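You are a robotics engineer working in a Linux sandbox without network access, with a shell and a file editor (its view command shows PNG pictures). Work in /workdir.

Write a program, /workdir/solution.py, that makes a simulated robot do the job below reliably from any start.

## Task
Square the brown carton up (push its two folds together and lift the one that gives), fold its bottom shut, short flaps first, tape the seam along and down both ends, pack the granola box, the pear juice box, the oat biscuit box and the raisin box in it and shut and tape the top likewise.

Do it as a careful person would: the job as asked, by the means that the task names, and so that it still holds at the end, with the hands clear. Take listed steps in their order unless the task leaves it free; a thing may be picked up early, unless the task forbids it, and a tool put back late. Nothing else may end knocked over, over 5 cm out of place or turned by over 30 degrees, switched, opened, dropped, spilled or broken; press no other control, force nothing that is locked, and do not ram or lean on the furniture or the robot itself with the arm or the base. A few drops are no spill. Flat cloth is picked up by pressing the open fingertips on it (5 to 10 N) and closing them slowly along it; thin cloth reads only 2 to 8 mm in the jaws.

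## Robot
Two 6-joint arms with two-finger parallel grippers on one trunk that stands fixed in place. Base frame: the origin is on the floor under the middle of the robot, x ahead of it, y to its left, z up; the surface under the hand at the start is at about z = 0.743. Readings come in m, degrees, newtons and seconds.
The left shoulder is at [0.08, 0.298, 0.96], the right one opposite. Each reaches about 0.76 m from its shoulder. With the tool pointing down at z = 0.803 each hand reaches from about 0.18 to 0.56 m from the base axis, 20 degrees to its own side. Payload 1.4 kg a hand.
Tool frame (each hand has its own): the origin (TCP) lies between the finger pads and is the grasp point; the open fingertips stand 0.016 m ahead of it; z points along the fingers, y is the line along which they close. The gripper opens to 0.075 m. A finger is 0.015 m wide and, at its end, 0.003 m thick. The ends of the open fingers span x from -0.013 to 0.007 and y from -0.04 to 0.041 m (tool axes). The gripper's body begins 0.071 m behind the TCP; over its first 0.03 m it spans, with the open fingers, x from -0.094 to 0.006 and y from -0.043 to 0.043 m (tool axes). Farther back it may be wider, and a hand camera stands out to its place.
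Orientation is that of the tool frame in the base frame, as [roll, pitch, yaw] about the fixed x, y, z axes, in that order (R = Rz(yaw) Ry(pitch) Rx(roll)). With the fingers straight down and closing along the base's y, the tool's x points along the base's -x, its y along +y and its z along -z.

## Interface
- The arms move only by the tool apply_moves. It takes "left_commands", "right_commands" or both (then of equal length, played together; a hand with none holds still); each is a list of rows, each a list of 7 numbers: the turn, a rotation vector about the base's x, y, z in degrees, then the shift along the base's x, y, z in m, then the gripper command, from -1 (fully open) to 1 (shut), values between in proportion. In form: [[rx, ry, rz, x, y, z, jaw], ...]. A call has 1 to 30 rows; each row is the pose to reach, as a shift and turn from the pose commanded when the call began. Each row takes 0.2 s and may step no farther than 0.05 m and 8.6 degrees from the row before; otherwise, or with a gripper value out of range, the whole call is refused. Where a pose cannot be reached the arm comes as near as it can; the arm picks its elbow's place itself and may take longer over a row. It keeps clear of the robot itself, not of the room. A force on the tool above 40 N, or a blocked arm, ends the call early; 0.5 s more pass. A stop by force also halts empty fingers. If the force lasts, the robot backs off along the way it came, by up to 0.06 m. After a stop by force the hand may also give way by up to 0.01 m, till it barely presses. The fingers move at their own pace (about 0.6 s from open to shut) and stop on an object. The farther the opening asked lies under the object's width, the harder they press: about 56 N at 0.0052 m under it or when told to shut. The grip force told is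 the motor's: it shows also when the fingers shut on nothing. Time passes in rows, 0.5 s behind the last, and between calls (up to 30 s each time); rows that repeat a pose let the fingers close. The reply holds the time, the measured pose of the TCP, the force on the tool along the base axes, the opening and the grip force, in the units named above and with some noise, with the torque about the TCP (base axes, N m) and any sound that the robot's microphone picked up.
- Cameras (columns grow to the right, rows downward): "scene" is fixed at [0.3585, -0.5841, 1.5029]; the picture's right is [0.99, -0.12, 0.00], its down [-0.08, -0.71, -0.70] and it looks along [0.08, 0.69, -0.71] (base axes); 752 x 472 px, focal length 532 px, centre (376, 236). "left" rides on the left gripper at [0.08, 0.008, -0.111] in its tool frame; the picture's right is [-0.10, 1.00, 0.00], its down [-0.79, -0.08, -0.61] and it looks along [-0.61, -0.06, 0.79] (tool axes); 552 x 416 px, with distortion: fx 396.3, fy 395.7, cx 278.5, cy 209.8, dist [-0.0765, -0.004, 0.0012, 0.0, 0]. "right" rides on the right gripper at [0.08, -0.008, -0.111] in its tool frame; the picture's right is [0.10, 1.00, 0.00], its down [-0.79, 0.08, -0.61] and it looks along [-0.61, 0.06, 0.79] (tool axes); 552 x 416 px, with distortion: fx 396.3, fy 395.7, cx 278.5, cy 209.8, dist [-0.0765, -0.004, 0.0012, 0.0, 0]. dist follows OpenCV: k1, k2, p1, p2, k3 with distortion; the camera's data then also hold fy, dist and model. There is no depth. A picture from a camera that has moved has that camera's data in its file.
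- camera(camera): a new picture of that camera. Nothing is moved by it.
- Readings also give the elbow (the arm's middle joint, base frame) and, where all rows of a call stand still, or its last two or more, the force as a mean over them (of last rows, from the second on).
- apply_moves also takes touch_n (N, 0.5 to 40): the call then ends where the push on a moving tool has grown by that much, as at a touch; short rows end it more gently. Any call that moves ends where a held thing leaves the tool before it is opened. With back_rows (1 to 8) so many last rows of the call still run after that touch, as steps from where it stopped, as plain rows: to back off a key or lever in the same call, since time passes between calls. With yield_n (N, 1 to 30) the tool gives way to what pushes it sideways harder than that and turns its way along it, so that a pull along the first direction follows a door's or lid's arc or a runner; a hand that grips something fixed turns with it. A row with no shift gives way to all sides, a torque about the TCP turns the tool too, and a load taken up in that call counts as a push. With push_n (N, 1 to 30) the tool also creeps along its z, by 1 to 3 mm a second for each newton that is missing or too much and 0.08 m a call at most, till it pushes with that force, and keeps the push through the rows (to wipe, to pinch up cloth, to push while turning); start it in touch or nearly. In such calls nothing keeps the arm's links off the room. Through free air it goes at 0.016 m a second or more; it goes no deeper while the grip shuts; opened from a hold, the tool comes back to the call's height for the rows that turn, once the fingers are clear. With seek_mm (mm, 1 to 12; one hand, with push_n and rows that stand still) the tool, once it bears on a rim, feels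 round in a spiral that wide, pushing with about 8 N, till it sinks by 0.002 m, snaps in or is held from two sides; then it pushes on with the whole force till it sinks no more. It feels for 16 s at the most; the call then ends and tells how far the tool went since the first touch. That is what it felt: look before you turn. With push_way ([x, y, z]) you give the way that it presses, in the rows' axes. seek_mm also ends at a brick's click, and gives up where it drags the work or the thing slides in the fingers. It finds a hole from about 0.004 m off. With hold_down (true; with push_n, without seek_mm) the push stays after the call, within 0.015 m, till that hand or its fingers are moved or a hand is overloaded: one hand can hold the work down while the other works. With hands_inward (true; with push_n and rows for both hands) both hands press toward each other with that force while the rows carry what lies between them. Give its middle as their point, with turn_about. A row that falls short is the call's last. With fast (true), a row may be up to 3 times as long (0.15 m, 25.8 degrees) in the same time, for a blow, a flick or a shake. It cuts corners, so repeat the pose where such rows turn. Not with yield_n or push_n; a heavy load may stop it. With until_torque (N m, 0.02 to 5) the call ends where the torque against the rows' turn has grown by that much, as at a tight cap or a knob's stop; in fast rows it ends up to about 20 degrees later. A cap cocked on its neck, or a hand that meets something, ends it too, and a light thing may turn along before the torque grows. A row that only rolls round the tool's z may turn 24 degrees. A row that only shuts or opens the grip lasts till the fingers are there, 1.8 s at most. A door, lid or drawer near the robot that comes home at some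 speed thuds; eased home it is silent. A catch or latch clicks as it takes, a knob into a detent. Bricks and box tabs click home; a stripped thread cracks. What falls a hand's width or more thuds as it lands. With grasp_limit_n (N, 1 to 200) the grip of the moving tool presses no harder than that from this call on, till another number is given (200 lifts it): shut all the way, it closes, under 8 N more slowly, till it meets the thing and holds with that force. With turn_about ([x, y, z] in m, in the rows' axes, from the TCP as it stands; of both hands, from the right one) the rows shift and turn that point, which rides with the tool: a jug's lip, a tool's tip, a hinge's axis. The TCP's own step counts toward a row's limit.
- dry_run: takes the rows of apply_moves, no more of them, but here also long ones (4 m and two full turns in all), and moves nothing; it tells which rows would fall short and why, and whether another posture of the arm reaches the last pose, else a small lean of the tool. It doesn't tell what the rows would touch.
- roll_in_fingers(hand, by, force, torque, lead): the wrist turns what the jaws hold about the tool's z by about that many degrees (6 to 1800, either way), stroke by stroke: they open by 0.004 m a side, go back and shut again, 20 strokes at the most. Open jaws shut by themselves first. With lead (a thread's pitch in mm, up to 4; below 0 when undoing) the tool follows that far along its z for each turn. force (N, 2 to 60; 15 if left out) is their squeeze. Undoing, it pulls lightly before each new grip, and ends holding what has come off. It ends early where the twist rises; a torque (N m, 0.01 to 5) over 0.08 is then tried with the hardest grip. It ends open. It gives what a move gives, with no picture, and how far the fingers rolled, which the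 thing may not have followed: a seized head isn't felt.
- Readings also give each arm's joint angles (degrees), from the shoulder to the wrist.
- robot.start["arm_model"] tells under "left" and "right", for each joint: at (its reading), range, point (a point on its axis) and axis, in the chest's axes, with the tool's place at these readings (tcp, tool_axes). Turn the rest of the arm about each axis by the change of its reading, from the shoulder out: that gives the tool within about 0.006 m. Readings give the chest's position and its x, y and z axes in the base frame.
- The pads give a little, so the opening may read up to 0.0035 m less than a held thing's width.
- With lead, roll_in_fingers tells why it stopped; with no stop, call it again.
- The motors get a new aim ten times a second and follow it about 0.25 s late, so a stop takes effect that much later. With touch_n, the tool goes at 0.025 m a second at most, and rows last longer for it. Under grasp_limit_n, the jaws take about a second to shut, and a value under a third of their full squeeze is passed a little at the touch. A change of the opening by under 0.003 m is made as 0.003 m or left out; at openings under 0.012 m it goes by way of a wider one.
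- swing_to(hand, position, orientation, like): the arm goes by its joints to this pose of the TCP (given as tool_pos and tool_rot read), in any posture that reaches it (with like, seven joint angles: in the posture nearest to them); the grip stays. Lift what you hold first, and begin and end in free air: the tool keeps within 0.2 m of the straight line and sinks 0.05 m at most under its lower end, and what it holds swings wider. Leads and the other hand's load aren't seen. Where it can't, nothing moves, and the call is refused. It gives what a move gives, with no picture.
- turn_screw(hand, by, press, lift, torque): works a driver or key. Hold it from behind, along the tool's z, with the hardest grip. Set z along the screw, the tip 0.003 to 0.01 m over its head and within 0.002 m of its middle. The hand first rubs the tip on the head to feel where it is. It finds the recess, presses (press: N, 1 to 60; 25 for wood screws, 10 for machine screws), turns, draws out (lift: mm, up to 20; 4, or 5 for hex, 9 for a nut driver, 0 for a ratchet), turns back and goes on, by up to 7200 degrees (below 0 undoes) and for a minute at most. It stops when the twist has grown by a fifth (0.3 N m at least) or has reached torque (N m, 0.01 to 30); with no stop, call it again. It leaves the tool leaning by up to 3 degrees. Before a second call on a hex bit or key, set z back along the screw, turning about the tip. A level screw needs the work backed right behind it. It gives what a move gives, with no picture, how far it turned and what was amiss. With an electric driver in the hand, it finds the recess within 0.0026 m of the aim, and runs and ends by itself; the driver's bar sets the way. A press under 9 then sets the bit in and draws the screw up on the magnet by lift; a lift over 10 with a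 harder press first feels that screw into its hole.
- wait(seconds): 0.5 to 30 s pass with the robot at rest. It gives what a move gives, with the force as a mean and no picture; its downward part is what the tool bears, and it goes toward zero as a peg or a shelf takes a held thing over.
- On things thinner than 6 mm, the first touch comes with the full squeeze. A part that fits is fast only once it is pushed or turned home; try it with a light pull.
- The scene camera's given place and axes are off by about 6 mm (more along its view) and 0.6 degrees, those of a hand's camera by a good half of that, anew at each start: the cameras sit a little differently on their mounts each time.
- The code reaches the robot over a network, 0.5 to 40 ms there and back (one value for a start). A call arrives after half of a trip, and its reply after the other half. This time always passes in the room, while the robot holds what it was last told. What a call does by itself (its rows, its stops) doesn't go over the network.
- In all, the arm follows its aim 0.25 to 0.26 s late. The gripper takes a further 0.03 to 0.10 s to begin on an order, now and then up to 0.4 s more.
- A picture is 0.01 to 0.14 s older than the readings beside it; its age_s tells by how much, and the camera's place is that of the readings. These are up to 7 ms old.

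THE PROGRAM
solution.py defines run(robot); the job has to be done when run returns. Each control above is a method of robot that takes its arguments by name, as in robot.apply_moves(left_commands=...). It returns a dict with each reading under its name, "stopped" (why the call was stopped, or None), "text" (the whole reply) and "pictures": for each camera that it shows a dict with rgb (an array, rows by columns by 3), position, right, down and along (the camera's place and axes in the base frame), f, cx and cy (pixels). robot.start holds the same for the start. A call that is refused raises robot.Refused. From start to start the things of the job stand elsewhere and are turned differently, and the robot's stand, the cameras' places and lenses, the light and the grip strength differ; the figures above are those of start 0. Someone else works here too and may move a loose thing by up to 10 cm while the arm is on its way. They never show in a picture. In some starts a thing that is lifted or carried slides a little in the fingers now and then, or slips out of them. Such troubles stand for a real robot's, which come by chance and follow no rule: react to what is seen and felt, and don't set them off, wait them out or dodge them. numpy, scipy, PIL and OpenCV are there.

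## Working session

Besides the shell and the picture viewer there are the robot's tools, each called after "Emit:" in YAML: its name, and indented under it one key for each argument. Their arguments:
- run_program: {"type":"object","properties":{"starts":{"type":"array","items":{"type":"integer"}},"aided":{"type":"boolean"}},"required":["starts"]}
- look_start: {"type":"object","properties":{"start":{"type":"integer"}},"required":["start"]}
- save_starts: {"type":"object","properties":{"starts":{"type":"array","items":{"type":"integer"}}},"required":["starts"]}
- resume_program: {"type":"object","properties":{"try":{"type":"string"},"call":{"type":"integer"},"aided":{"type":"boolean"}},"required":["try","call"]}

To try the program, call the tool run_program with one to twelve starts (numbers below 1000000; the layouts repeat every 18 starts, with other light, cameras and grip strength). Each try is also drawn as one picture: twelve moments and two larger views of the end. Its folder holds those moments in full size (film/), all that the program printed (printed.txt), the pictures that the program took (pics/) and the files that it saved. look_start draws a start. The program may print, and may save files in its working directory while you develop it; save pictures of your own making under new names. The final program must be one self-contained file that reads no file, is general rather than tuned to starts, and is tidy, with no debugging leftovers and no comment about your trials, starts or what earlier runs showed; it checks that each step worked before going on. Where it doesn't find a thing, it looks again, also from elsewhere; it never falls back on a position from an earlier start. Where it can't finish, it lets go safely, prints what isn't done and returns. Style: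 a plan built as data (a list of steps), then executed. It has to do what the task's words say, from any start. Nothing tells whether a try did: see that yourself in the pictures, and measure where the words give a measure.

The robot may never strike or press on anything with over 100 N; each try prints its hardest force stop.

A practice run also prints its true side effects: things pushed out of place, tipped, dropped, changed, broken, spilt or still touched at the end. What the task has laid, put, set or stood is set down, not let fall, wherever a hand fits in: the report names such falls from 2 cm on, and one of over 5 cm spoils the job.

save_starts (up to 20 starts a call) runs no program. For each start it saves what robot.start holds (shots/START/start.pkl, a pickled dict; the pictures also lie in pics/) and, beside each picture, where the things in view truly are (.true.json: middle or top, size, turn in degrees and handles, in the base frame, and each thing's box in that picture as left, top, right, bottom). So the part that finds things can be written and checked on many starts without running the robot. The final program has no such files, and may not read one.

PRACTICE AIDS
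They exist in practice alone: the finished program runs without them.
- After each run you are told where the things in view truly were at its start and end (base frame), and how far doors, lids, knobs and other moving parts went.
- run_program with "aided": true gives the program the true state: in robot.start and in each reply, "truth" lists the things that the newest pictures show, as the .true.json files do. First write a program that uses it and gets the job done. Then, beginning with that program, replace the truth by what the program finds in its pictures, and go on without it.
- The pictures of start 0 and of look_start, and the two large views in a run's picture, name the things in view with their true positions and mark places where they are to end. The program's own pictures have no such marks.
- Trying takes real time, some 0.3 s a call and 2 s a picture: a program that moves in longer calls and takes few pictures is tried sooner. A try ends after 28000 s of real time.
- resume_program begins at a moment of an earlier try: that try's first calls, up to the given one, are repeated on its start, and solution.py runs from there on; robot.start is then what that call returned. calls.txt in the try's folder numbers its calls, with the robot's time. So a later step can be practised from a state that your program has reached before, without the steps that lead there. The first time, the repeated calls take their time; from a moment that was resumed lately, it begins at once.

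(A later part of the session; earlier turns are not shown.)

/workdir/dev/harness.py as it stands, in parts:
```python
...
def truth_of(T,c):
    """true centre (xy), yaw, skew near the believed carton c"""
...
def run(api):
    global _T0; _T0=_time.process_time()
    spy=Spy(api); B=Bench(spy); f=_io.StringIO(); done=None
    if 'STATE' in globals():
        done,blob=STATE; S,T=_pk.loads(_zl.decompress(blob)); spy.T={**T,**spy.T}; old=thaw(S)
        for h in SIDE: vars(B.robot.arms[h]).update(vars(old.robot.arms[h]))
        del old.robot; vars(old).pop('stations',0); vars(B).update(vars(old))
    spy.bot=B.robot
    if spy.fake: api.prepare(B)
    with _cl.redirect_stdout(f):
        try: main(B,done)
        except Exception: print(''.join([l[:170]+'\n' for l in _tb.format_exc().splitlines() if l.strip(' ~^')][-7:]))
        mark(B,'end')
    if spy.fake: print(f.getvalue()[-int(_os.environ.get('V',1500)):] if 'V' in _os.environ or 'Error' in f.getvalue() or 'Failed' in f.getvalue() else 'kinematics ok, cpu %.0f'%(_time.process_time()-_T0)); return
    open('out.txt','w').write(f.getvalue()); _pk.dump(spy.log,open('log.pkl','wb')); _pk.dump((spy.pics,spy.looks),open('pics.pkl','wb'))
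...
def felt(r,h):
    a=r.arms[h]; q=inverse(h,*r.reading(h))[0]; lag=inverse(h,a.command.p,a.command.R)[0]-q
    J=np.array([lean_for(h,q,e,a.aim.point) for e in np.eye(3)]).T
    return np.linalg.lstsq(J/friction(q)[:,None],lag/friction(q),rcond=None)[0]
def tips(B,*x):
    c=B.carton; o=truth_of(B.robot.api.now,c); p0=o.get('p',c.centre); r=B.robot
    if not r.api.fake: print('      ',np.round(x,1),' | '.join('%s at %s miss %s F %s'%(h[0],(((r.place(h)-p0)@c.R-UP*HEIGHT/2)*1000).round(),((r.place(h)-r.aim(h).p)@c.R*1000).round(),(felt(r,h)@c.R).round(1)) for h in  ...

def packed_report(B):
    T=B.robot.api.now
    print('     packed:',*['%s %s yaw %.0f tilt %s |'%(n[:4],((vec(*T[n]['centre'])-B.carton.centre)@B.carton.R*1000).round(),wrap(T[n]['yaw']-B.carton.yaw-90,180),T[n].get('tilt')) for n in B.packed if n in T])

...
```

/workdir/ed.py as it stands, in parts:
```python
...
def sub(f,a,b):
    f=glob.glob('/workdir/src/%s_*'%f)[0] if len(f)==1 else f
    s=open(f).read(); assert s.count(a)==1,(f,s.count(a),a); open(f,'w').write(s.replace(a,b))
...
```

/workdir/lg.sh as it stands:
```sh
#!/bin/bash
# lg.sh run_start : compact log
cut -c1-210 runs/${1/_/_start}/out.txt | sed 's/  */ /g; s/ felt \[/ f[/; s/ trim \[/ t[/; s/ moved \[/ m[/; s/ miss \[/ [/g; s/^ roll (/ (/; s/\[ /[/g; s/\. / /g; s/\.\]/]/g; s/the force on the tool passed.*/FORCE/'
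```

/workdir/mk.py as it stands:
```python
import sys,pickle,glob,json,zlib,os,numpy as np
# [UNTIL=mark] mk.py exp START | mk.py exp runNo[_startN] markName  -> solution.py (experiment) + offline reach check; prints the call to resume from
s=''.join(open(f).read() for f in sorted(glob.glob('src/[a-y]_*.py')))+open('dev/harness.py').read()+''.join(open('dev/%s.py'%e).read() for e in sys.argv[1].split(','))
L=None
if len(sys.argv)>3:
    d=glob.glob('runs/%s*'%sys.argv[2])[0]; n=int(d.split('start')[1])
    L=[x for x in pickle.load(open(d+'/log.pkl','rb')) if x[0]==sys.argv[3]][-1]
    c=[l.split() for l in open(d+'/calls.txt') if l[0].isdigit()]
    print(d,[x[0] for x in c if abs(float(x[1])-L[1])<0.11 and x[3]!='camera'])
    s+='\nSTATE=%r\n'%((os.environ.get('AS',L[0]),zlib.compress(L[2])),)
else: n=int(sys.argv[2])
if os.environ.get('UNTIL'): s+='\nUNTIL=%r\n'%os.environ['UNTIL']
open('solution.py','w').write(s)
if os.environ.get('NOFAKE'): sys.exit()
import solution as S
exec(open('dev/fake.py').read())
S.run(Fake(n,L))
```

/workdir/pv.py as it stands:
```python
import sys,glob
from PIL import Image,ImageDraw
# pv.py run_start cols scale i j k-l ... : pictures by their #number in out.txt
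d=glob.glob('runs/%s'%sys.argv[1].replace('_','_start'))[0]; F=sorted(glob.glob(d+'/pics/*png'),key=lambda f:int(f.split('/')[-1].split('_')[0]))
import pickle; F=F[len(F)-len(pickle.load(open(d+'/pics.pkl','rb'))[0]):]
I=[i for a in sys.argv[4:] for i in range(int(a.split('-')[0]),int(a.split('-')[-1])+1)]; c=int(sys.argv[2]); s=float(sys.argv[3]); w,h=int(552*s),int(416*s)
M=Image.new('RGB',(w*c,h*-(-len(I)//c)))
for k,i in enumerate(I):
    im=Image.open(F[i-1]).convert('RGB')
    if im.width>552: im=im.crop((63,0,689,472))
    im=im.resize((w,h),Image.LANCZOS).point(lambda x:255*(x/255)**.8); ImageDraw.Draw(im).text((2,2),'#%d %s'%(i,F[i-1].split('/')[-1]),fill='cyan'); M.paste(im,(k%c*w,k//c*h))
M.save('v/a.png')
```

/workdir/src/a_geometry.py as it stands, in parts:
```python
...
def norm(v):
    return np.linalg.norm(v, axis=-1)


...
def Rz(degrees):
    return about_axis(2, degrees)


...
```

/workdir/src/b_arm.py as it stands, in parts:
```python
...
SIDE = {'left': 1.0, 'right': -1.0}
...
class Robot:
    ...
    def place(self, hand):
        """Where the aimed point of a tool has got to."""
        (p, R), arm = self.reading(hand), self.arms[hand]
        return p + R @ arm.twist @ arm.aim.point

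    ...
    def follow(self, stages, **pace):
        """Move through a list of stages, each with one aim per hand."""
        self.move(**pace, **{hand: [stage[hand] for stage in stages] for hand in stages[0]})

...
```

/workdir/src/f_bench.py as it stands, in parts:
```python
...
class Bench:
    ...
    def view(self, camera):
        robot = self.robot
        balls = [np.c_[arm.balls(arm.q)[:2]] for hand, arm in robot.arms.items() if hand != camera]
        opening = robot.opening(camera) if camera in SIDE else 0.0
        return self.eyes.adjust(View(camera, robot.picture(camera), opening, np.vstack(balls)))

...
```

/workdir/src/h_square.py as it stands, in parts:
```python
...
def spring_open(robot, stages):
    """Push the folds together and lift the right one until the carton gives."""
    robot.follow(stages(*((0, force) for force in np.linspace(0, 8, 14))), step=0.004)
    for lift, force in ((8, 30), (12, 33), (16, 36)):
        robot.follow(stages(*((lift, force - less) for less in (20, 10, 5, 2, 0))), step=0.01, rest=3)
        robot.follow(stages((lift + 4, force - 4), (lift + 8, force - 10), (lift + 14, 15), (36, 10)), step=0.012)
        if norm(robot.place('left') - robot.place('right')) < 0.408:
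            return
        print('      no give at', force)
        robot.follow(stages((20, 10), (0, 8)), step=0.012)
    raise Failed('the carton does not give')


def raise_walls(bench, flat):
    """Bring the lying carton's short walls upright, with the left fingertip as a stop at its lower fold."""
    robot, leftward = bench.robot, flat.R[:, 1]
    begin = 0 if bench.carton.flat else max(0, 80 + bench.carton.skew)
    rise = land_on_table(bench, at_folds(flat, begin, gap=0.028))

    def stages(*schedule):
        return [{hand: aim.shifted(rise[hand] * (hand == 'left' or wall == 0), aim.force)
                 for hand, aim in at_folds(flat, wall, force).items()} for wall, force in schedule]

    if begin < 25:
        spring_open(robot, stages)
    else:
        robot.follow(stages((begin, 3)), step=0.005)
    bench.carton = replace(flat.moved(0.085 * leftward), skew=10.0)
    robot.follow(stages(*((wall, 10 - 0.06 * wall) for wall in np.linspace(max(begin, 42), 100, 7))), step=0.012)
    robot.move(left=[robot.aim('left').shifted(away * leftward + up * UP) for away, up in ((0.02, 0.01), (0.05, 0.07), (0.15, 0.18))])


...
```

```bash
cd /workdir && cat src/i_fold.py src/n_pack.py
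```

```text
# ---------------------------------------------------------------- folding the flaps

FOLDING_PLACE, TAPING_PLACE = (0.43, -0.06, 0), (0.45, -0.15, 48)
BENT, CREASED = 14, 40            # least angles at which a flap rests once it has been bent, and folded right down


def against_flap(carton, name, tool, angle, radius=0.074, force=0.0, gap=0.0):
    """A tool's aim on a flap that stands at an angle; the tool's own p shifts it along the crease."""
    spot, normal = carton.on_flap(name, angle, radius)
    return tool.shifted(spot + (0.002 + gap) * normal, -force * normal)


def fold_against(bench, hand, name, tool, brace):
    """Fold a flap, pushing harder where it sticks, while the other hand takes up the push at the aim `brace`."""
    robot, carton, other = bench.robot, bench.carton, OTHER[hand]
    crease, outward = carton.on_flap(name, 0, 0)
    angle, radius, force, slid = carton.flaps[name], 0.069, 4.5, ZERO
    for _ in range(15):
        aim = against_flap(carton, name, tool, angle + 10 + angle / 12, radius, force)
        robot.move(step=0.008, **{hand: aim.shifted(slid, aim.force), other: replace(brace, force=brace.force - aim.force * LEVEL)})
        slid = ((robot.place(other) - brace.p) @ outward) * outward
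        tip = robot.place(hand) - crease - slid
        gained = angle_of(tip[2], -tip @ outward) - angle
        angle, force = angle + gained, np.clip(force + (8 - gained) / 4, 4, 11)
        radius = np.clip(radius + 0.7 * (0.071 - math.hypot(tip[2], tip @ outward)), 0.054, 0.08)
        peek(bench, 'scene', 'left'); tips(bench, angle, force, radius * 1000)
        if angle > 56:
            bench.carton = carton.moved(slid).folded(**{name: 50.0})
            return bench.carton
    raise Failed(f'the {name} flap does not fold')


def crease_pinch(bench, carton, name):
    """The room to spare, the hand, and its aims for bending a flap by a pinch: before, at each angle, and after."""
    lean, along, roll = combinations(range(-70, 71, 10), (-0.6, -0.36, -0.12, 0.12, 0.36, 0.6), (0, 180))
    carton = replace(carton.shut() if name in LONG_FLAPS else carton, skew=0.0)
    options = []
    for hand in SIDE:
        tests = []
        for angle, radius in ((0, 0.115), (0, 0.073), (12, 0.073), (25, 0.073), (38, 0.073), (50, 0.073), (25, 0.115)):
            spot, normal = carton.on_flap(name, angle, radius)
            aims = Aim(spot - CARD / 2 * normal + along[:, None] * (carton.R @ carton.wall(name)[2]),
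                       carton.R @ Rz(WALLS[name] - 90) @ Rx(angle) @ Ry(180 - lean) @ Rz(roll), point=ZERO)
            tests.append((aims, bench.surroundings() + carton.folded(**{name: angle}).blocks()))
        spare = bench.robot.comfort(hand, tests, 0.03)
        merit = np.minimum(spare, 0.015) - np.abs(along) / 200 - np.abs(lean) / 30000
        options.append((merit.max(), spare[merit.argmax()], hand, [aims[merit.argmax()] for aims, _ in tests]))
    return max(options, key=lambda option: option[0])[1:]


def astride(carton, hand, roll=20):
    """An open hand astride the near long flap, so that its inner finger meets a short flap."""
    side = SIDE[hand]
    return Aim(-0.033 * carton.R[:, 0], carton.R @ slant(-68 * side, 27, -roll * side),
               point=vec(-0.003, side * (FULL_OPENING / 2 + 0.002), 0.014))


def against_short_flaps(carton, roll, *where, **how):
    return {hand: against_flap(carton, hand, astride(carton, hand, roll), *where, **how) for hand in SIDE}


def room_for_short_flaps(bench, carton):
    stages = [against_short_flaps(carton, *mark) for mark in ((20, 0, 0.074, 0, 0.04), (20, 0, 0, 0, 0.012), (20, 80), (28, 54, 0.057),
                                                             (35, 108, 0.05), (85, 114, 0.05), (85, 95, 0.05))]
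    stages[-1] = each(stages[-1], lambda aim: aim.shifted(-0.1 * aim.R[:, 2]))
    return min(bench.robot.comfort(hand, [(stage[hand], bench.surroundings()) for stage in stages], FULL_OPENING)[0] for hand in SIDE)


def break_crease(bench, name, usual):
    """Bend a flap for the first time. It is pinched, as the push that this takes would slip off or shear the carton."""
    robot = bench.robot
    bring_carton(bench, usual, lambda scene, carton: crease_pinch(scene, carton, name)[0] + 0.005)
    _, hand, (before, *arc, after) = crease_pinch(bench, bench.carton, name)
    pinch_flap(bench, hand, before, arc[0])
    robot.move(step=0.01, turn=5, rest=10, **{hand: arc[1:]})
    peek(bench, 'scene', hand); tips(bench)
    bench.carton = bench.carton.folded(**{name: 25.0})
    robot.move(rest=0, **{hand: arc[3:1:-1]})
    robot.grip(**{hand: 0.04})
    robot.move(**{hand: after})
    bench.look((0.015, 5, 4, 8), flaps=[name])
    if bench.carton.flaps[name] < BENT:
        raise Failed(f'the {name} flap does not bend')


def fold_short_flaps(bench):
    """Fold both short flaps in; then roll the hands, so that the near long flap comes over and keeps them down."""
    robot = bench.robot
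    for name in SIDE:
        if bench.carton.flaps[name] < BENT:
            break_crease(bench, name, FOLDING_PLACE)
    bring_carton(bench, FOLDING_PLACE, room_for_short_flaps)
    robot.travel(bench.obstacles(), FULL_OPENING, **against_short_flaps(bench.carton, 20, 0, gap=0.04))
    both = functools.partial(against_short_flaps, bench.carton)
    robot.move(rest=0, **both(20, 0, 0.07, gap=0.012))
    peek(bench, 'scene', 'left')
    robot.follow([both(20 + angle / 7, angle, 0.068 - angle / 6000, min(5, angle / 7 - 2.5)) for angle in range(18, 109, 18)], step=0.01)
    peek(bench, 'scene', 'left'); tips(bench)
    robot.follow([both(roll, angle, 0.049, 7) for roll, angle in ((50, 108), (70, 110), (85, 114))], step=0.01, turn=5)
    robot.grip(left=0.04, right=0.04)
    robot.wait(2.5)
    peek(bench, 'scene', 'left', 'right')
    robot.grip(left=FULL_OPENING, right=FULL_OPENING)
    robot.follow([both(85, 95, 0.05), each(both(85, 95, 0.05), lambda aim: aim.shifted(-0.1 * aim.R[:, 2]))], step=0.012)
    bench.carton = bench.carton.folded(left=86.0, right=86.0, near=28.0)
    bench.look((0.015, 5, 2, 10), flaps=WALLS)
    if min(bench.carton.flaps[hand] for hand in SIDE) < 70:
        raise Failed('the short flaps do not stay down')


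def long_flap_tools(bench, carton):
    """The room to spare and each hand's posture: shut left fingertips on the far side, open right ones on the near.

    The upper right finger pushes the near flap down, and the lower one ends up in front of the near wall.
    """
    swivel, dip, roll = combinations(range(-75, 76, 15), range(15, 66, 10), range(-90, 91, 30))
    aside, steep = combinations(range(-20, 21, 10), (52, 58, 64))
    choices = {'left': (Aim(ZERO, slant(carton.yaw + 180 + swivel, dip, roll)), np.abs(swivel) + np.abs(dip - 35)),
               'right': (Aim(ZERO, slant(carton.yaw + aside, steep, 90), point=TIP + 0.039 * EY), np.abs(aside) + np.abs(steep - 58))}
    tools, least, other = {}, 1.0, None
    for hand, name in (('right', 'near'), ('left', 'far')):
        candidates, awkward = choices[hand]
        tests = [(against_flap(carton, name, candidates, angle, radius),
                  bench.surroundings() + carton.folded(near=angle, far=angle).blocks(), other)
                 for angle, radius in ((0, 0.0 if hand == 'left' else 0.074), (0, 0.074), (50, 0.074), (90, 0.06))]
        spare = bench.robot.comfort(hand, tests, FULL_OPENING * (hand == 'right'))
        best = np.argmax(np.minimum(spare, 1.5 * ENOUGH) - awkward / 30000)
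        tools[hand], least, other = candidates[best], min(least, spare[best]), bench.robot.arms[hand].joints(tests[-1][0][best])[0]
    return least, tools


def room_to_close(bench, carton):
    spare = room_to_tape(bench, carton)
    return spare if spare < 0 else min(spare, long_flap_tools(bench, carton)[0])


def press_long_flaps(bench, names):
    """Fold the near long flap right down and, if it is named too, the far one while the near one is held."""
    robot, flaps = bench.robot, bench.carton.flaps
    tools = long_flap_tools(bench, bench.carton)[1]

    def near(*where, **how):
        return against_flap(bench.carton, 'near', tools['right'], *where, **how)

    def far(*where, **how):
        return against_flap(bench.carton, 'far', tools['left'], *where, **how)

    robot.grip(left=0.0, right=FULL_OPENING)
    robot.travel(bench.obstacles(), left=far(0, 0, gap=0.03), right=near(flaps['near'], gap=0.03))
    robot.move(step=0.012, left=far(0, 0, gap=0.01), right=near(flaps['near'], gap=0.012))
    robot.settle(*SIDE)
    fold_against(bench, 'right', 'near', tools['right'], far(0, 0))
    robot.move(step=0.008, rest=0, right=near(90, 0.056, 10), left=far(0, 0, gap=0.006))
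    robot.move(step=0.015, rest=0, right=near(90, 0.064, 10), left=far(0, 0.02, gap=0.015))
    pressing = {'right': functools.partial(near, radius=0.058)}
    if 'far' in names:
        robot.move(step=0.015, left=far(flaps['far'], gap=0.012))
        robot.settle('left')
        peek(bench, 'scene', 'left'); tips(bench)
        fold_against(bench, 'left', 'far', tools['left'], robot.aim('right'))
        robot.move(step=0.008, left=far(90, 0.066, 9), right=near(90, 0.06, 9))
        pressing['left'] = functools.partial(far, radius=0.068)
    robot.wait(2.5)
    peek(bench, 'scene', 'left', 'right'); tips(bench)
    robot.relax(*SIDE)
    robot.follow([each(pressing, lambda aim_at: aim_at(angle)) for angle in range(90, 10, -15)])
    bench.carton = bench.carton.folded(left=88.0, right=88.0)
    bench.look((0.015, 5, 2, 8), flaps=names)
    if min(bench.carton.flaps[name] for name in names) < CREASED:
        raise Failed('a long flap springs back')


def fold_long_flaps(bench):
    """The near long flap goes first, as it keeps the short ones out of the way of the far one."""
    bring_carton(bench, TAPING_PLACE, room_to_close)
    if bench.carton.flaps['far'] < BENT:
        press_long_flaps(bench, ['near'])
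        break_crease(bench, 'far', TAPING_PLACE)
    press_long_flaps(bench, LONG_FLAPS)


# ---------------------------------------------------------------- turning the carton over and packing it

def slips(aims):
    """Which fingertips would meet the card with their narrow side, which does not grip."""
    return np.abs(aims.R[..., 0] @ unit(aims.force)) > 0.2


def pivot_hold(bench, carton):
    """The room to spare and the hands' aims for tipping the carton on by 90 degrees.

    It hangs between two shut fingertips, off its middle so that its weight helps. Only nearly level fingers hold it.
    """
    shares = np.linspace(0, 1, 9)
    path = [replace(carton, place=carton.place + 0.008 * sin(180 * k) * UP, tip=carton.tip + 90 * k) for k in shares]
    x, z = (0.066, 0.0) if carton.tip < -90 else (0.01, 0.042)
    cone, dip, roll = combinations(range(-20, 36, 5), (0, 8), range(-90, 31, 30))
    stages, least = [{} for _ in path], min(map(bench.free_round, (path[0], path[-1])))
    for hand, side in SIDE.items():
        aims = [Aim(c.at(x, side * (LENGTH + CARD) / 2, z),
                    slant(c.yaw - side * (90 - cone), dip, -side * (roll + min(60, 120 * k))), -side * c.R[:, 1])
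                for c, k in zip(path, shares)]
        tests = aims[::2] + [aim.shifted(-0.03 * aim.force) for aim in (aims[0], aims[-1])]
        spare = bench.robot.comfort(hand, [(aim, bench.surroundings()) for aim in tests], 0.0) - sum(map(slips, aims))
        best = np.argmax(np.minimum(spare, ENOUGH) - (np.abs(cone) + dip) / 30000)
        least = min(least, spare[best])
        for stage, aim in zip(stages, aims):
            stage[hand] = aim[best]
    return least, stages


def turn_over(bench):
    """Turn the carton from its open end onto its taped bottom."""
    robot = bench.robot
    if not bench.carton.based:
        bench.carton = Carton(bench.carton.place, bench.carton.yaw, tip=-180.0, skew=0.0, based=True)
    while bench.carton.tip < 0:
        bring_carton(bench, (0.44, -0.04, 0), lambda *case: pivot_hold(*case)[0])
        start, stages = bench.carton, pivot_hold(bench, bench.carton)[1]
        robot.travel(bench.obstacles(), 0.0, **each(stages[0], lambda aim: aim.shifted(-0.03 * aim.force)))
        robot.settle(*SIDE)
        held = [each(stage, lambda aim: replace(aim, force=9 * aim.force)) for stage in stages]
        robot.follow([stages[0], held[0]], step=0.005, rest=2)
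        robot.follow(held[1:-1], step=0.015, turn=6, rest=0)
        bench.carton = replace(start, tip=start.tip + 90)
        robot.follow(held[-1:], step=0.005, rest=2)
        peek(bench, 'scene')
        robot.follow([stages[-1], each(stages[-1], lambda aim: aim.shifted(-0.03 * aim.force))], step=0.012)
        bench.look(guesses=[bench.carton, start])
        if bench.carton.tip == start.tip:
            raise Failed('the carton has not turned')


SLOTS = [(1, -1), (-1, -1), (1, 1), (-1, 1)]          # the corners of the carton's floor, in the order of filling
SWINGS = (0, -12, -24)                                # how the hand may lean across the carton as it comes in


def in_slot(name, slot):
    """A box in a corner of the carton, in the carton's axes."""
    row, end = slot
    return Thing(name, vec(0.005 + 0.037 * row, end * (SIZE[name][0] / 2 + 0.011), 1.5 * CARD - HEIGHT / 2), 90 * end)


def on_table(carton, packed):
    return Thing(packed.name, carton.at(*packed.place), carton.yaw + packed.yaw)


def way_in(carton, box, grasp, swing):
    """Aims that lower a box down the middle of the carton and then bring it into its corner, tilted a little."""
    x, y, _ = box.place
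    tilt, aims = 1 if x < 0 else -18, []
    for across, back, rise, lean in ((0, 0.012, HEIGHT + FLAP + 0.02, swing), (0, 0.01, 0.13, swing / 2 - 4),
                                     (0, 0.006, 0.06, -9), (x, 0.003, 0.05, tilt), (x, 0, 0.026 * abs(sin(tilt)), tilt)):
        R = carton.R @ Ry(lean) @ Rz(box.yaw)
        place = carton.at(across, y - np.sign(y) * back, box.place[2] + rise)
        aims.append(Aim(place + turned(R, grasp.p), R @ grasp.R, point=ZERO))
    return aims


def ease_of_packing(bench, carton, box):
    """The room to spare on the way in, for each swing and each grasp."""
    inside = carton.blocks(solid=False) + [replace(on_table(carton, other).blocks()[0], touchable=True)
                                           for other in bench.packed.values()]
    return np.array([bench.robot.comfort('left', [(aim, inside) for aim in way_in(carton, box, box_grasps(box.name), swing)], 0.06)
                     for swing in SWINGS])


def room_to_pack(bench, carton):
    bench, spare = bench.imagined(), []
    for slot in SLOTS[len(bench.packed):]:
        box = in_slot(BOXES[0], slot)
        spare.append(ease_of_packing(bench, carton, box).max())
        bench.packed = {**bench.packed, slot: box}
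        if spare[-1] < 0:
            break
    return 2 * min(spare)


def pack_a_box(bench):
    """Pack whichever box is the easiest to take."""
    robot = bench.robot
    bring_carton(bench, (0.41, -0.03, -40), room_to_pack)
    carton, slot = bench.carton, SLOTS[len(bench.packed)]
    inside = {box.name: ease_of_packing(bench, carton, in_slot(box.name, slot)) for box in bench.loose_boxes()}

    def best_grasp(*boxes):
        ways = [way for box in boxes for way in both_ways(box)]
        spare = np.array([np.minimum(ease_of_grasps(bench, way), inside[way.name]) for way in ways])
        awkward = (np.abs(SWINGS)[:, None] + np.abs(BOX_LEAN - 30) - 400 * BOX_OFFSET) / 30000
        way, swing, grasp = np.unravel_index(np.argmax(spare - awkward), spare.shape)
        return (ways[way], box_grasps(ways[way].name)[grasp], SWINGS[swing]) if spare.max() > 0.003 else None

    if not (best_grasp(*bench.loose_boxes()) or any(move_box(bench, name, best_grasp) for name in inside)):
        raise Failed('no box can be grasped')
    box, grasp, swing = best_grasp(*bench.loose_boxes())
    bench.things[box.name] = box
    pick_up(bench, 'left', box.name, grasp)
    goal = in_slot(box.name, slot)
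    way = way_in(carton, goal, grasp, swing)
    robot.travel(bench.surroundings(box.name) + carton.blocks(solid=False), pace=0.8, left=way[0])
    robot.settle('left')
    peek(bench, 'scene', 'left')
    robot.move(step=0.015, turn=4, left=way[1:-1])
    robot.settle('left')
    peek(bench, 'scene', 'left')
    robot.move(step=0.008, rest=2, left=way[-1])
    peek(bench, 'scene', 'left'); print('     ', box.name, grasp.p, to_rotvec(grasp.R), swing, (robot.place('left') - way[-1].p) @ carton.R * 1000)
    if norm(robot.place('left') - way[-1].p) > 0.018 or not sits_in_jaws(bench, 'left', box.name):
        raise Failed(f'the {box.name} does not reach the floor of the carton')
    bench.packed[box.name] = goal
    del bench.things[box.name]
    let_go(bench, box.name, SIZE[box.name][1] + 0.009)
    robot.move(step=0.02, left=way[-2::-1])
    peek(bench, 'left'); packed_report(bench)
    bench.look()
```

```bash
cd /workdir && ./lg.sh 086_12 | grep -v "locate\|^ lag\|^ spot" | awk '/peek#229/{f=1} f' | cut -c1-175 | head -36; python3 pv.py 086_12 3 0.7 200 201 212 213 229 230
```

```text
 peek#229 t=860 | err [-0 -5 -3] 0 wall 89.6 bb=90 fb=90 lb=90 rb=90
 packed: gran [37 -60 -24] yaw -3 tilt 0 | oat [31 69 -27] yaw -0 tilt 0 | rais [-40 54 -31] yaw -1 tilt 0 |
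 see#232 t=864 [0.403 -0.03 ] yaw -38 skew 1 n3 f2 l-1 r0 sup 0.60/155 | err [-4 -1 -3] 0 wall 89.6 bb=90 fb=90 lb=90 rb=90
== mark pack4 863.7 cpu 51
 > choose_station (0.40 -0.03 -38) -> (0.40 -0.03 -38) spare 0.021 
 > pinch_flap left at [-10 122 120] z [0.34 -0 -0.94] x [-0.94 -0 -0.34]
 peek#234 t=876 | err [-6 2 -3] 1 wall 89.6 bb=90 fb=90 lb=90 lt=50
 [] l at [-15 65 39] [1 1 -1] F [0.2 -1.5 1.9] | r at [66 -374 194] [1 -2 0] F [0.2 0.2 -1.4]
 see#237 t=884 [0.403 -0.035] yaw -39 skew 0 n4 f1 l26 r0 sup 0.62/142 | err [-4 -4 -3] 1 wall 89.6 bb=90 fb=90 lb=90 lt=25
 > choose_station (0.40 -0.04 -39) -> (0.40 -0.04 -39) spare 0.021 
 > pinch_flap left at [-10 -122 120] z [0.34 0 -0.94] x [-0.94 -0 -0.34]
 peek#239 t=897 | err [-7 -9 -3] -0 wall 89.6 bb=90 fb=90 lb=90 lt=25 rt=48
 [] l at [-9 -80 42] [1 -3 2] F [0.2 1.7 2.6] | r at [74 -379 194] [1 -3 0] F [0.1 0.3 -1.3]
 see#242 t=904 [0.406 -0.028] yaw -39 skew 1 n5 f1 l26 r24 sup 0.60/131 | err [-3 -3 -3] 0 wall 89.6 bb=90 fb=90 lb=90 lt=25 rt=24
 > choose_station (0.41 -0.03 -39) -> (0.43 -0.06 0) spare 0.053 
 > plan_shift (0.41 -0.03 -39) -> (0.43 -0.06 0)
 see#245 t=928 [0.378 -0.058] yaw -2 skew 1 n2 f1 l26 r24 sup 0.58/134 | err [-0 -1 -3] 0 wall 89.6 bb=90 fb=90 lb=90 lt=25 rt=24
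 > plan_shift (0.38 -0.06 -2) -> (0.43 -0.06 0)
 see#248 t=947 [0.423 -0.061] yaw 0 skew 0 n3 f1 l26 r24 sup 0.58/139 | err [-4 -1 -3] 1 wall 89.6 fb=90 lt=25 rt=24
 peek#250 t=951 | err [-4 -1 -3] 1 wall 89.6 lt=25 rt=24
 peek#252 t=955 | err [-13 -3 -3] -2 wall 89.6 bt=6 lt=93 rt=68
 [] l at [-39 64 5] [6 -7 24] F [4.2 -3.8 -11.9] | r at [-22 -74 13] [25 2 32] F [3.4 3.9 -14.5]
 peek#255 t=963 | err [-47 -12 -14] -3 wall 92.2 bt=15 lt=101 rt=72
 see#258 t=972 [0.425 0.042] yaw 18 skew -2 n6 f-2 l86 r41 sup 0.60/131 | err [-5 -0 -3] 1 wall 92.1 bt=4 lt=88 rt=42
fold the short top flaps: the short flaps do not stay down
== mark fail3 972.0 cpu 57
 see#261 t=983 [0.426 0.042] yaw 17 skew -3 n5 f-1 l85 r42 sup 0.62/146 | err [-4 -1 -3] 1 wall 92.1 bt=4 lt=88 rt=42
== mark rec3 982.9 cpu 59
 > choose_station (0.43 0.04 17) -> (0.43 0.04 17) spare 0.013 
 peek#263 t=989 | err [-4 -1 -3] 1 wall 92.1 bt=4 lt=88 rt=42
 peek#265 t=992 | err [-7 3 -3] -0 wall 92.1 bt=21 lt=102 rt=95
 [] l at [-29 75 -1] [12 -3 18] F [3.5 -5.7 -12.2] | r at [-23 -74 -7] [14 -6 12] F [0.6 1.2 -8.8]
 !! 997.0 apply_moves ['stopped in row 4 (right hand): the held thing left the tool; the commanded pose is now the measured one']
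fold the short top flaps: the arms stopped short: stopped in row 4 (right hand): the held thing left the tool; the commanded pose is now the measured one
== mark fail4 998.5 cpu 59
 !! 999.7 apply_moves ['stopped in row 2 (right hand): the held thing left the tool; the commanded pose is now the measured one']
```

View /workdir/v/a.png

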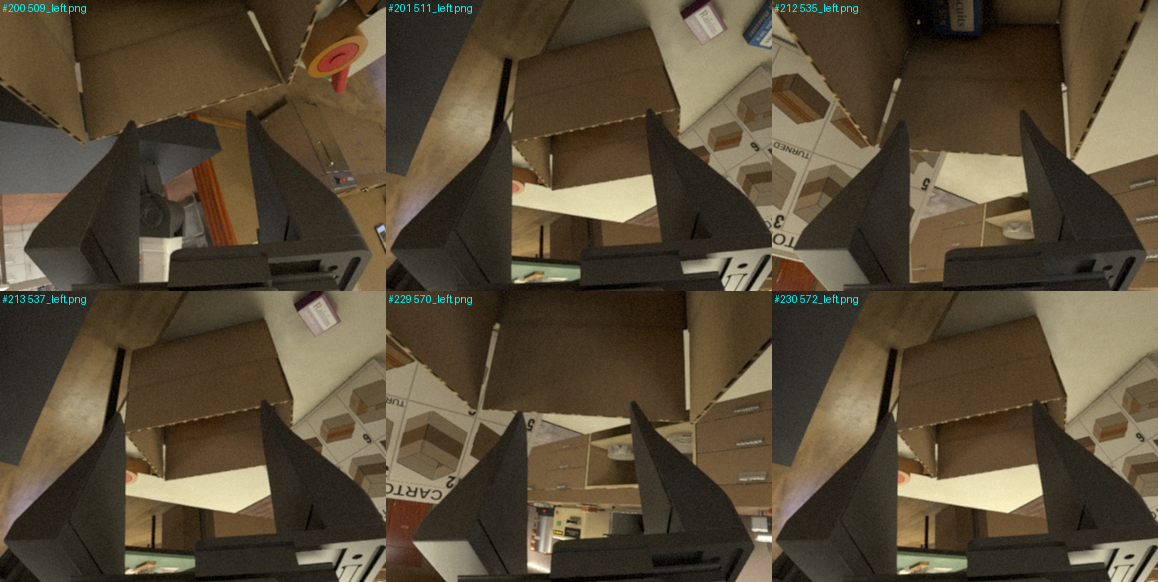

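```bash
cd /workdir && for r in 0 9 8; do echo "## $r"; ./lg.sh 086_$r | grep -B6 "do not stay down\|top flaps: the arms stopped" | grep -v "^ lag\|plan_shift" | cut -c1-150; done; echo; ./lg.sh 086_0 | grep -B12 "long flap springs" | cut -c1-150
```

```text
## 0
 see#217 t=790 [0.409 -0.064] yaw -2 skew 0 n1 f-0 l25 r24 sup 0.60/149 | err [-3 -3 2] 0 wall 89.5 bb=90 fb=90 lb=90 lt=25 rt=24
 peek#219 t=795 | err [-3 -3 2] 0 wall 89.5 fb=90 lb=90 lt=25 rt=24
 peek#221 t=798 | err [-15 -3 2] -2 wall 89.5 bt=5 fb=90 lb=90 lt=96 rt=65
 [] l at [-41 67 2] [7 -3 15] F [1.5 -1 -8.5] | r at [-26 -71 20] [22 6 33] F [4 3.8 -14.8]
 peek#224 t=806 | err [-45 -10 1] -10 wall 92.2 bt=12 fb=90 lb=90 lt=100 rt=67
 see#227 t=815 [0.415 0.005] yaw 29 skew -2 n2 f-1 l60 r38 sup 0.61/146 | err [-4 -5 2] 0 wall 92.1 fb=90 lb=90 lt=59 rb=90 rt=38
fold the short top flaps: the short flaps do not stay down
## 9
 > choose_station (0.43 -0.04 13) -> (0.43 -0.04 13) spare 0.034 
 peek#52 t=309 | err [0 -4 -1] 0 wall 86.1 lb=23 rb=24
 peek#54 t=313 | err [-24 5 0] -0 wall 87.7 bt=12 fb=7 ft=-10 lb=108 rb=79
 [] l at [-44 79 8] [14 -4 23] F [2.4 -4.5 -10.7] | r at [-30 -77 5] [23 -14 20] F [1.6 3.9 -11.4]
 peek#57 t=321 | err [-16 5 -5] 0 wall 88.7 bt=2 fb=59 lb=99 rb=100
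 see#60 t=329 [0.437 -0.046] yaw 11 skew -0 n30 f-1 l86 r6 sup 0.52/155 | err [1 -5 -1] 0 wall 89.2 fb=30 ft=2 lb=86 rb=84
fold the short bottom flaps: the short flaps do not stay down
--
 see#269 t=1108 [0.433 -0.062] yaw -4 skew 1 n1 f1 l26 r24 sup 0.60/152 | err [-1 -4 -0] 0 wall 89.7 lb=90 lt=25 rb=90 rt=23
 peek#271 t=1113 | err [-1 -4 -0] 0 wall 89.7 lt=25 rb=90 rt=23
 peek#273 t=1117 | err [-7 -5 -0] -0 wall 89.7 bt=6 lt=95 rb=90 rt=69
 [] l at [-38 59 10] [1 -9 25] F [4.4 -1.8 -10.6] | r at [-22 -74 11] [19 4 27] F [2.7 2.9 -13.2]
 peek#276 t=1124 | err [-45 -13 -11] -3 wall 92.2 bt=16 lt=101 rb=90 rt=73
 see#279 t=1133 [0.439 0.031] yaw 17 skew -2 n5 f-1 l87 r42 sup 0.60/160 | err [-1 -5 -0] 0 wall 92.1 bt=5 lt=88 rt=42
fold the short top flaps: the short flaps do not stay down
## 8
 see#224 t=863 [0.43 -0.06] yaw -2 skew 0 n3 f-0 l25 r25 sup 0.56/138 | err [-4 1 -4] -0 wall 89.9 bb=90 fb=90 lb=90 lt=24 rb=90 rt=25
 peek#226 t=868 | err [-4 1 -4] -0 wall 89.9 fb=90 lb=90 lt=24 rt=25
 peek#228 t=871 | err [-13 4 -4] 2 wall 89.9 bt=11 fb=90 lb=90 lt=93 rt=95
 [] l at [-36 72 8] [10 -4 27] F [5.2 -5.8 -14.2] | r at [-33 -69 1] [13 0 20] F [4.4 4.9 -13.4]
 !! 876.0 apply_moves ['stopped in row 3 (left hand): the held thing left the tool; the commanded pose is now the measured one']
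fold the short top flaps: the arms stopped short: stopped in row 3 (left hand): the held thing left the tool; the commanded pose is now the measured o

 see#249 t=908 [0.451 -0.15 ] yaw 42 skew -2 n26 f-1 l86 r81 sup 0.58/136 | err [-3 -2 2] 0 wall 91.5 bt=23 fb=90 lb=90 lt=87 rb=90 rt=80
 peek#251 t=919 | err [-3 -3 2] 0 wall 91.6 bt=26 fb=90 lt=88 rb=90 rt=81
 [32.4 4.9 66.6] l at [86 -4 -0] [-0 -1 -3] F [-3.9 -1.3 0.3] | r at [-53 4 65] [-2 1 6] F [9.8 -0.5 -9.5]
 peek#253 t=920 | err [-4 -3 2] 0 wall 91.8 bt=39 fb=90 lt=88 rt=84
 [45.2 4 63.3] l at [86 -3 -0] [0 -1 -3] F [-3.9 -1.2 0.2] | r at [-40 4 56] [8 1 4] F [4.6 -0.8 -6.1]
 peek#255 t=921 | err [-4 -3 2] 0 wall 91.8 bt=48 fb=90 lt=89 rt=86
 [54.7 4 59.6] l at [87 -3 -1] [1 -1 -3] F [-2.6 -1 0.1] | r at [-30 4 46] [9 1 8] F [4.4 -0.6 -8.1]
 peek#257 t=922 | err [-4 -3 2] 0 wall 91.8 bt=56 fb=90 lt=89 rt=86
 [62 4.2 55.4] l at [87 -3 -1] [1 -1 -3] F [-2 -0.9 -0 ] | r at [-24 4 39] [12 1 12] F [3.6 -0.8 -8.9]
 peek#260 t=928 | err [-3 -2 2] 0 wall 91.8 bt=62 fb=90 lt=89 rt=87
 [] l at [103 -5 25] [1 -2 3] F [0.6 2.1 1.1] | r at [-23 4 25] [4 1 19] F [10.1 -0.7 -21.4]
 see#263 t=935 [0.448 -0.149] yaw 44 skew -2 n36 f-1 l87 r84 sup 0.57/137 | err [-2 -1 2] 0 wall 91.8 bt=32 fb=90 lb=90 lt=88 rb=90 rt=83
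fold the long top flaps: a long flap springs back
```

```bash
cd /workdir && ./lg.sh 086_16 | awk '/mark shorts/{f=1} f' | grep "choose\|plan_shift\|see#\|mark\|room\|reach\|drag\|pick_up" | cut -c1-72 | head -44;  echo; ./lg.sh 086_8 | grep -B24 "get to where" | grep "choose\|plan_shift\|see#" | cut -c1-72
```

```text
== mark shorts 241.4 cpu 14
 > choose_station (0.43 -0.09 1) -> (0.45 -0.15 48) spare 0.013 
 > plan_shift (0.43 -0.09 1) -> (0.45 -0.15 31)
 see#54 t=262 [0.445 -0.143] yaw 31 skew 1 n24 f-0 l80 r87 sup 0.66/165 
 > plan_shift (0.44 -0.14 31) -> (0.45 -0.15 37)
 see#57 t=282 [0.447 -0.144] yaw 36 skew 1 n23 f-0 l80 r87 sup 0.67/159 
 > plan_shift (0.45 -0.14 36) -> (0.45 -0.15 36)
 see#60 t=299 [0.442 -0.137] yaw 35 skew 1 n23 f-1 l80 r87 sup 0.66/151 
 > plan_shift (0.44 -0.14 35) -> (0.45 -0.15 39)
 see#63 t=318 [0.447 -0.145] yaw 38 skew 1 n23 f-0 l80 r86 sup 0.67/163 
 > plan_shift (0.45 -0.15 38) -> (0.45 -0.15 42)
 see#66 t=336 [0.441 -0.138] yaw 40 skew 1 n23 f-1 l79 r86 sup 0.68/162 
fold the long bottom flaps: the carton does not get to where there is ro
== mark fail1 336.4 cpu 26
 see#69 t=343 [0.441 -0.137] yaw 39 skew 1 n23 f-1 l79 r86 sup 0.68/167 
== mark rec1 343.4 cpu 27
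 > choose_station (0.44 -0.14 39) -> (0.44 -0.14 39) spare 0.005 
 see#85 t=375 [0.446 -0.132] yaw 40 skew 0 n49 f-0 l85 r89 sup 0.66/159 
 > choose_station (0.45 -0.13 40) -> (0.45 -0.13 40) spare 0.020 
 see#90 t=394 [0.446 -0.132] yaw 40 skew -0 n49 f24 l86 r89 sup 0.68/158
 see#108 t=428 [0.451 -0.129] yaw 40 skew -0 n53 f50 l89 r89 sup 0.67/14
== mark longs 427.7 cpu 31
 > choose_station (0.45 -0.13 40) -> (0.45 -0.15 48) spare 0.018 
 > plan_shift (0.45 -0.13 40) -> (0.42 -0.14 45)
 see#111 t=451 [0.345 -0.175] yaw 12 skew -1 n53 f52 l94 r87 sup 0.62/13
 > plan_shift (0.34 -0.17 12) -> (0.45 -0.15 35)
 see#114 t=470 [0.443 -0.144] yaw 35 skew -0 n51 f51 l86 r89 sup 0.65/14
 > plan_shift (0.44 -0.14 35) -> (0.45 -0.15 39)
 see#117 t=490 [0.445 -0.144] yaw 39 skew -0 n51 f51 l88 r89 sup 0.65/15
 > plan_shift (0.45 -0.14 39) -> (0.45 -0.15 39)
 see#120 t=509 [0.441 -0.139] yaw 38 skew -0 n51 f51 l88 r89 sup 0.66/14
 > plan_shift (0.44 -0.14 38) -> (0.45 -0.14 38)
 see#123 t=529 [0.441 -0.137] yaw 38 skew -0 n51 f51 l88 r89 sup 0.67/15
tape the bottom: the carton does not get to where there is room
== mark fail2 528.8 cpu 46
 see#126 t=536 [0.441 -0.137] yaw 38 skew -0 n51 f51 l88 r89 sup 0.65/14
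== mark rec2 535.7 cpu 47
 > choose_station (0.44 -0.14 38) -> (0.45 -0.15 48) spare 0.018 
 > plan_shift (0.44 -0.14 38) -> (0.45 -0.14 38)
 see#129 t=556 [0.44 -0.135] yaw 38 skew -0 n51 f51 l88 r89 sup 0.67/149
 > plan_shift (0.44 -0.13 38) -> (0.44 -0.14 38)
 see#132 t=577 [0.439 -0.136] yaw 37 skew -0 n51 f51 l88 r90 sup 0.67/15
 > plan_shift (0.44 -0.14 37) -> (0.45 -0.15 37)
 see#135 t=596 [0.445 -0.142] yaw 37 skew -0 n51 f51 l88 r89 sup 0.66/15

 see#241 t=926 [0.418 -0.109] yaw -15 skew 1 n31 f1 l88 r84 sup 0.61/139
 > choose_station (0.42 -0.11 -15) -> (0.48 -0.15 48) spare 0.016 
 > plan_shift (0.42 -0.11 -15) -> (0.48 -0.15 26)
 see#244 t=948 [0.482 -0.148] yaw 23 skew -0 n32 f0 l85 r87 sup 0.65/139
 > plan_shift (0.48 -0.15 23) -> (0.48 -0.15 32)
 see#247 t=967 [0.481 -0.147] yaw 29 skew -0 n31 f-0 l84 r86 sup 0.65/14
 > plan_shift (0.48 -0.15 29) -> (0.48 -0.15 36)
 see#250 t=986 [0.479 -0.15 ] yaw 33 skew -0 n32 f-0 l84 r87 sup 0.65/13
 > plan_shift (0.48 -0.15 33) -> (0.48 -0.15 38)
 see#253 t=1012 [0.479 -0.148] yaw 38 skew -0 n31 f0 l84 r87 sup 0.66/13
 > plan_shift (0.48 -0.15 38) -> (0.48 -0.15 42)
 see#256 t=1039 [0.48 -0.148] yaw 42 skew -0 n31 f0 l84 r86 sup 0.67/133
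```

```bash
cd /workdir && cat ed.py
python3 - <<'E'
exec(open('ed.py').read())
sub('h',"""    robot.follow(stages(*((0, force) for force in np.linspace(0, 8, 14))), step=0.004)
""","""    robot.follow(stages(*((0, force) for force in np.linspace(0, 8, 14))), step=0.004)
    folds_report('closed')
""")
sub('h',"""step=0.01, rest=3)
""","""step=0.01, rest=3)
        folds_report('pressed')
""")
sub('h',"""        if norm(robot.place('left') - robot.place('right')) < 0.408:""","""        folds_report('raised')
        if norm(robot.place('left') - robot.place('right')) < 0.408:""")
sub('h',"""gap=0.028))

    def stages""","""gap=0.028))
    folds_report('landed')

    def stages""")
sub('dev/harness.py',"def packed_report(B):","""def folds_report(what):
    B=_B; r=B.robot; c=B.carton
    if r.api.fake: return
    B.view('scene'); B.view('left'); T=r.api.now; R=Rz(c.yaw); f=T.get('brown carton'); o=truth_of(T,c)
    print('    ',what,'#%d'%len(r.api.pics),' | '.join('%s %s F %s'%(h[0],((r.place(h)-c.place)@R*1000).round(),(felt(r,h)@R).round()) for h in SIDE),'span %.0f'%(1000*norm(r.place('left')-r.place('right'))),
          'true',((o['p']-c.place)@R*1000).round() if 'p' in o else '?','%.0f'%(o.get('yaw',np.nan)-c.yaw),o.get('wall'))
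def packed_report(B):""")
sub('dev/harness.py',"    spy.bot=B.robot\n","    spy.bot=B.robot; globals()['_B']=B\n")
E
UNTIL=square NOFAKE=1 python3 mk.py p 4; python3 pv.py 086_12 2 0.8 156 159
```

```text
import glob
def sub(f,a,b):
    f=glob.glob('/workdir/src/%s_*'%f)[0] if len(f)==1 else f
    s=open(f).read(); assert s.count(a)==1,(f,s.count(a),a); open(f,'w').write(s.replace(a,b))
def redef(f,head,new):
    """replace the def/class that starts with `head` (incl. its indentation) by new"""
    f=glob.glob('/workdir/src/%s_*'%f)[0] if len(f)==1 else f
    L=open(f).read().split('\n'); I=[i for i,l in enumerate(L) if l.startswith(head)]; assert len(I)==1,(f,head,I); i=I[0]; d=len(head)-len(head.lstrip()); j=i+1
    while j<len(L) and (not L[j].strip() or len(L[j])-len(L[j].lstrip())>d): j+=1
    while not L[j-1].strip(): j-=1
    open(f,'w').write('\n'.join(L[:i]+new.strip('\n').split('\n')+L[j:]))
```

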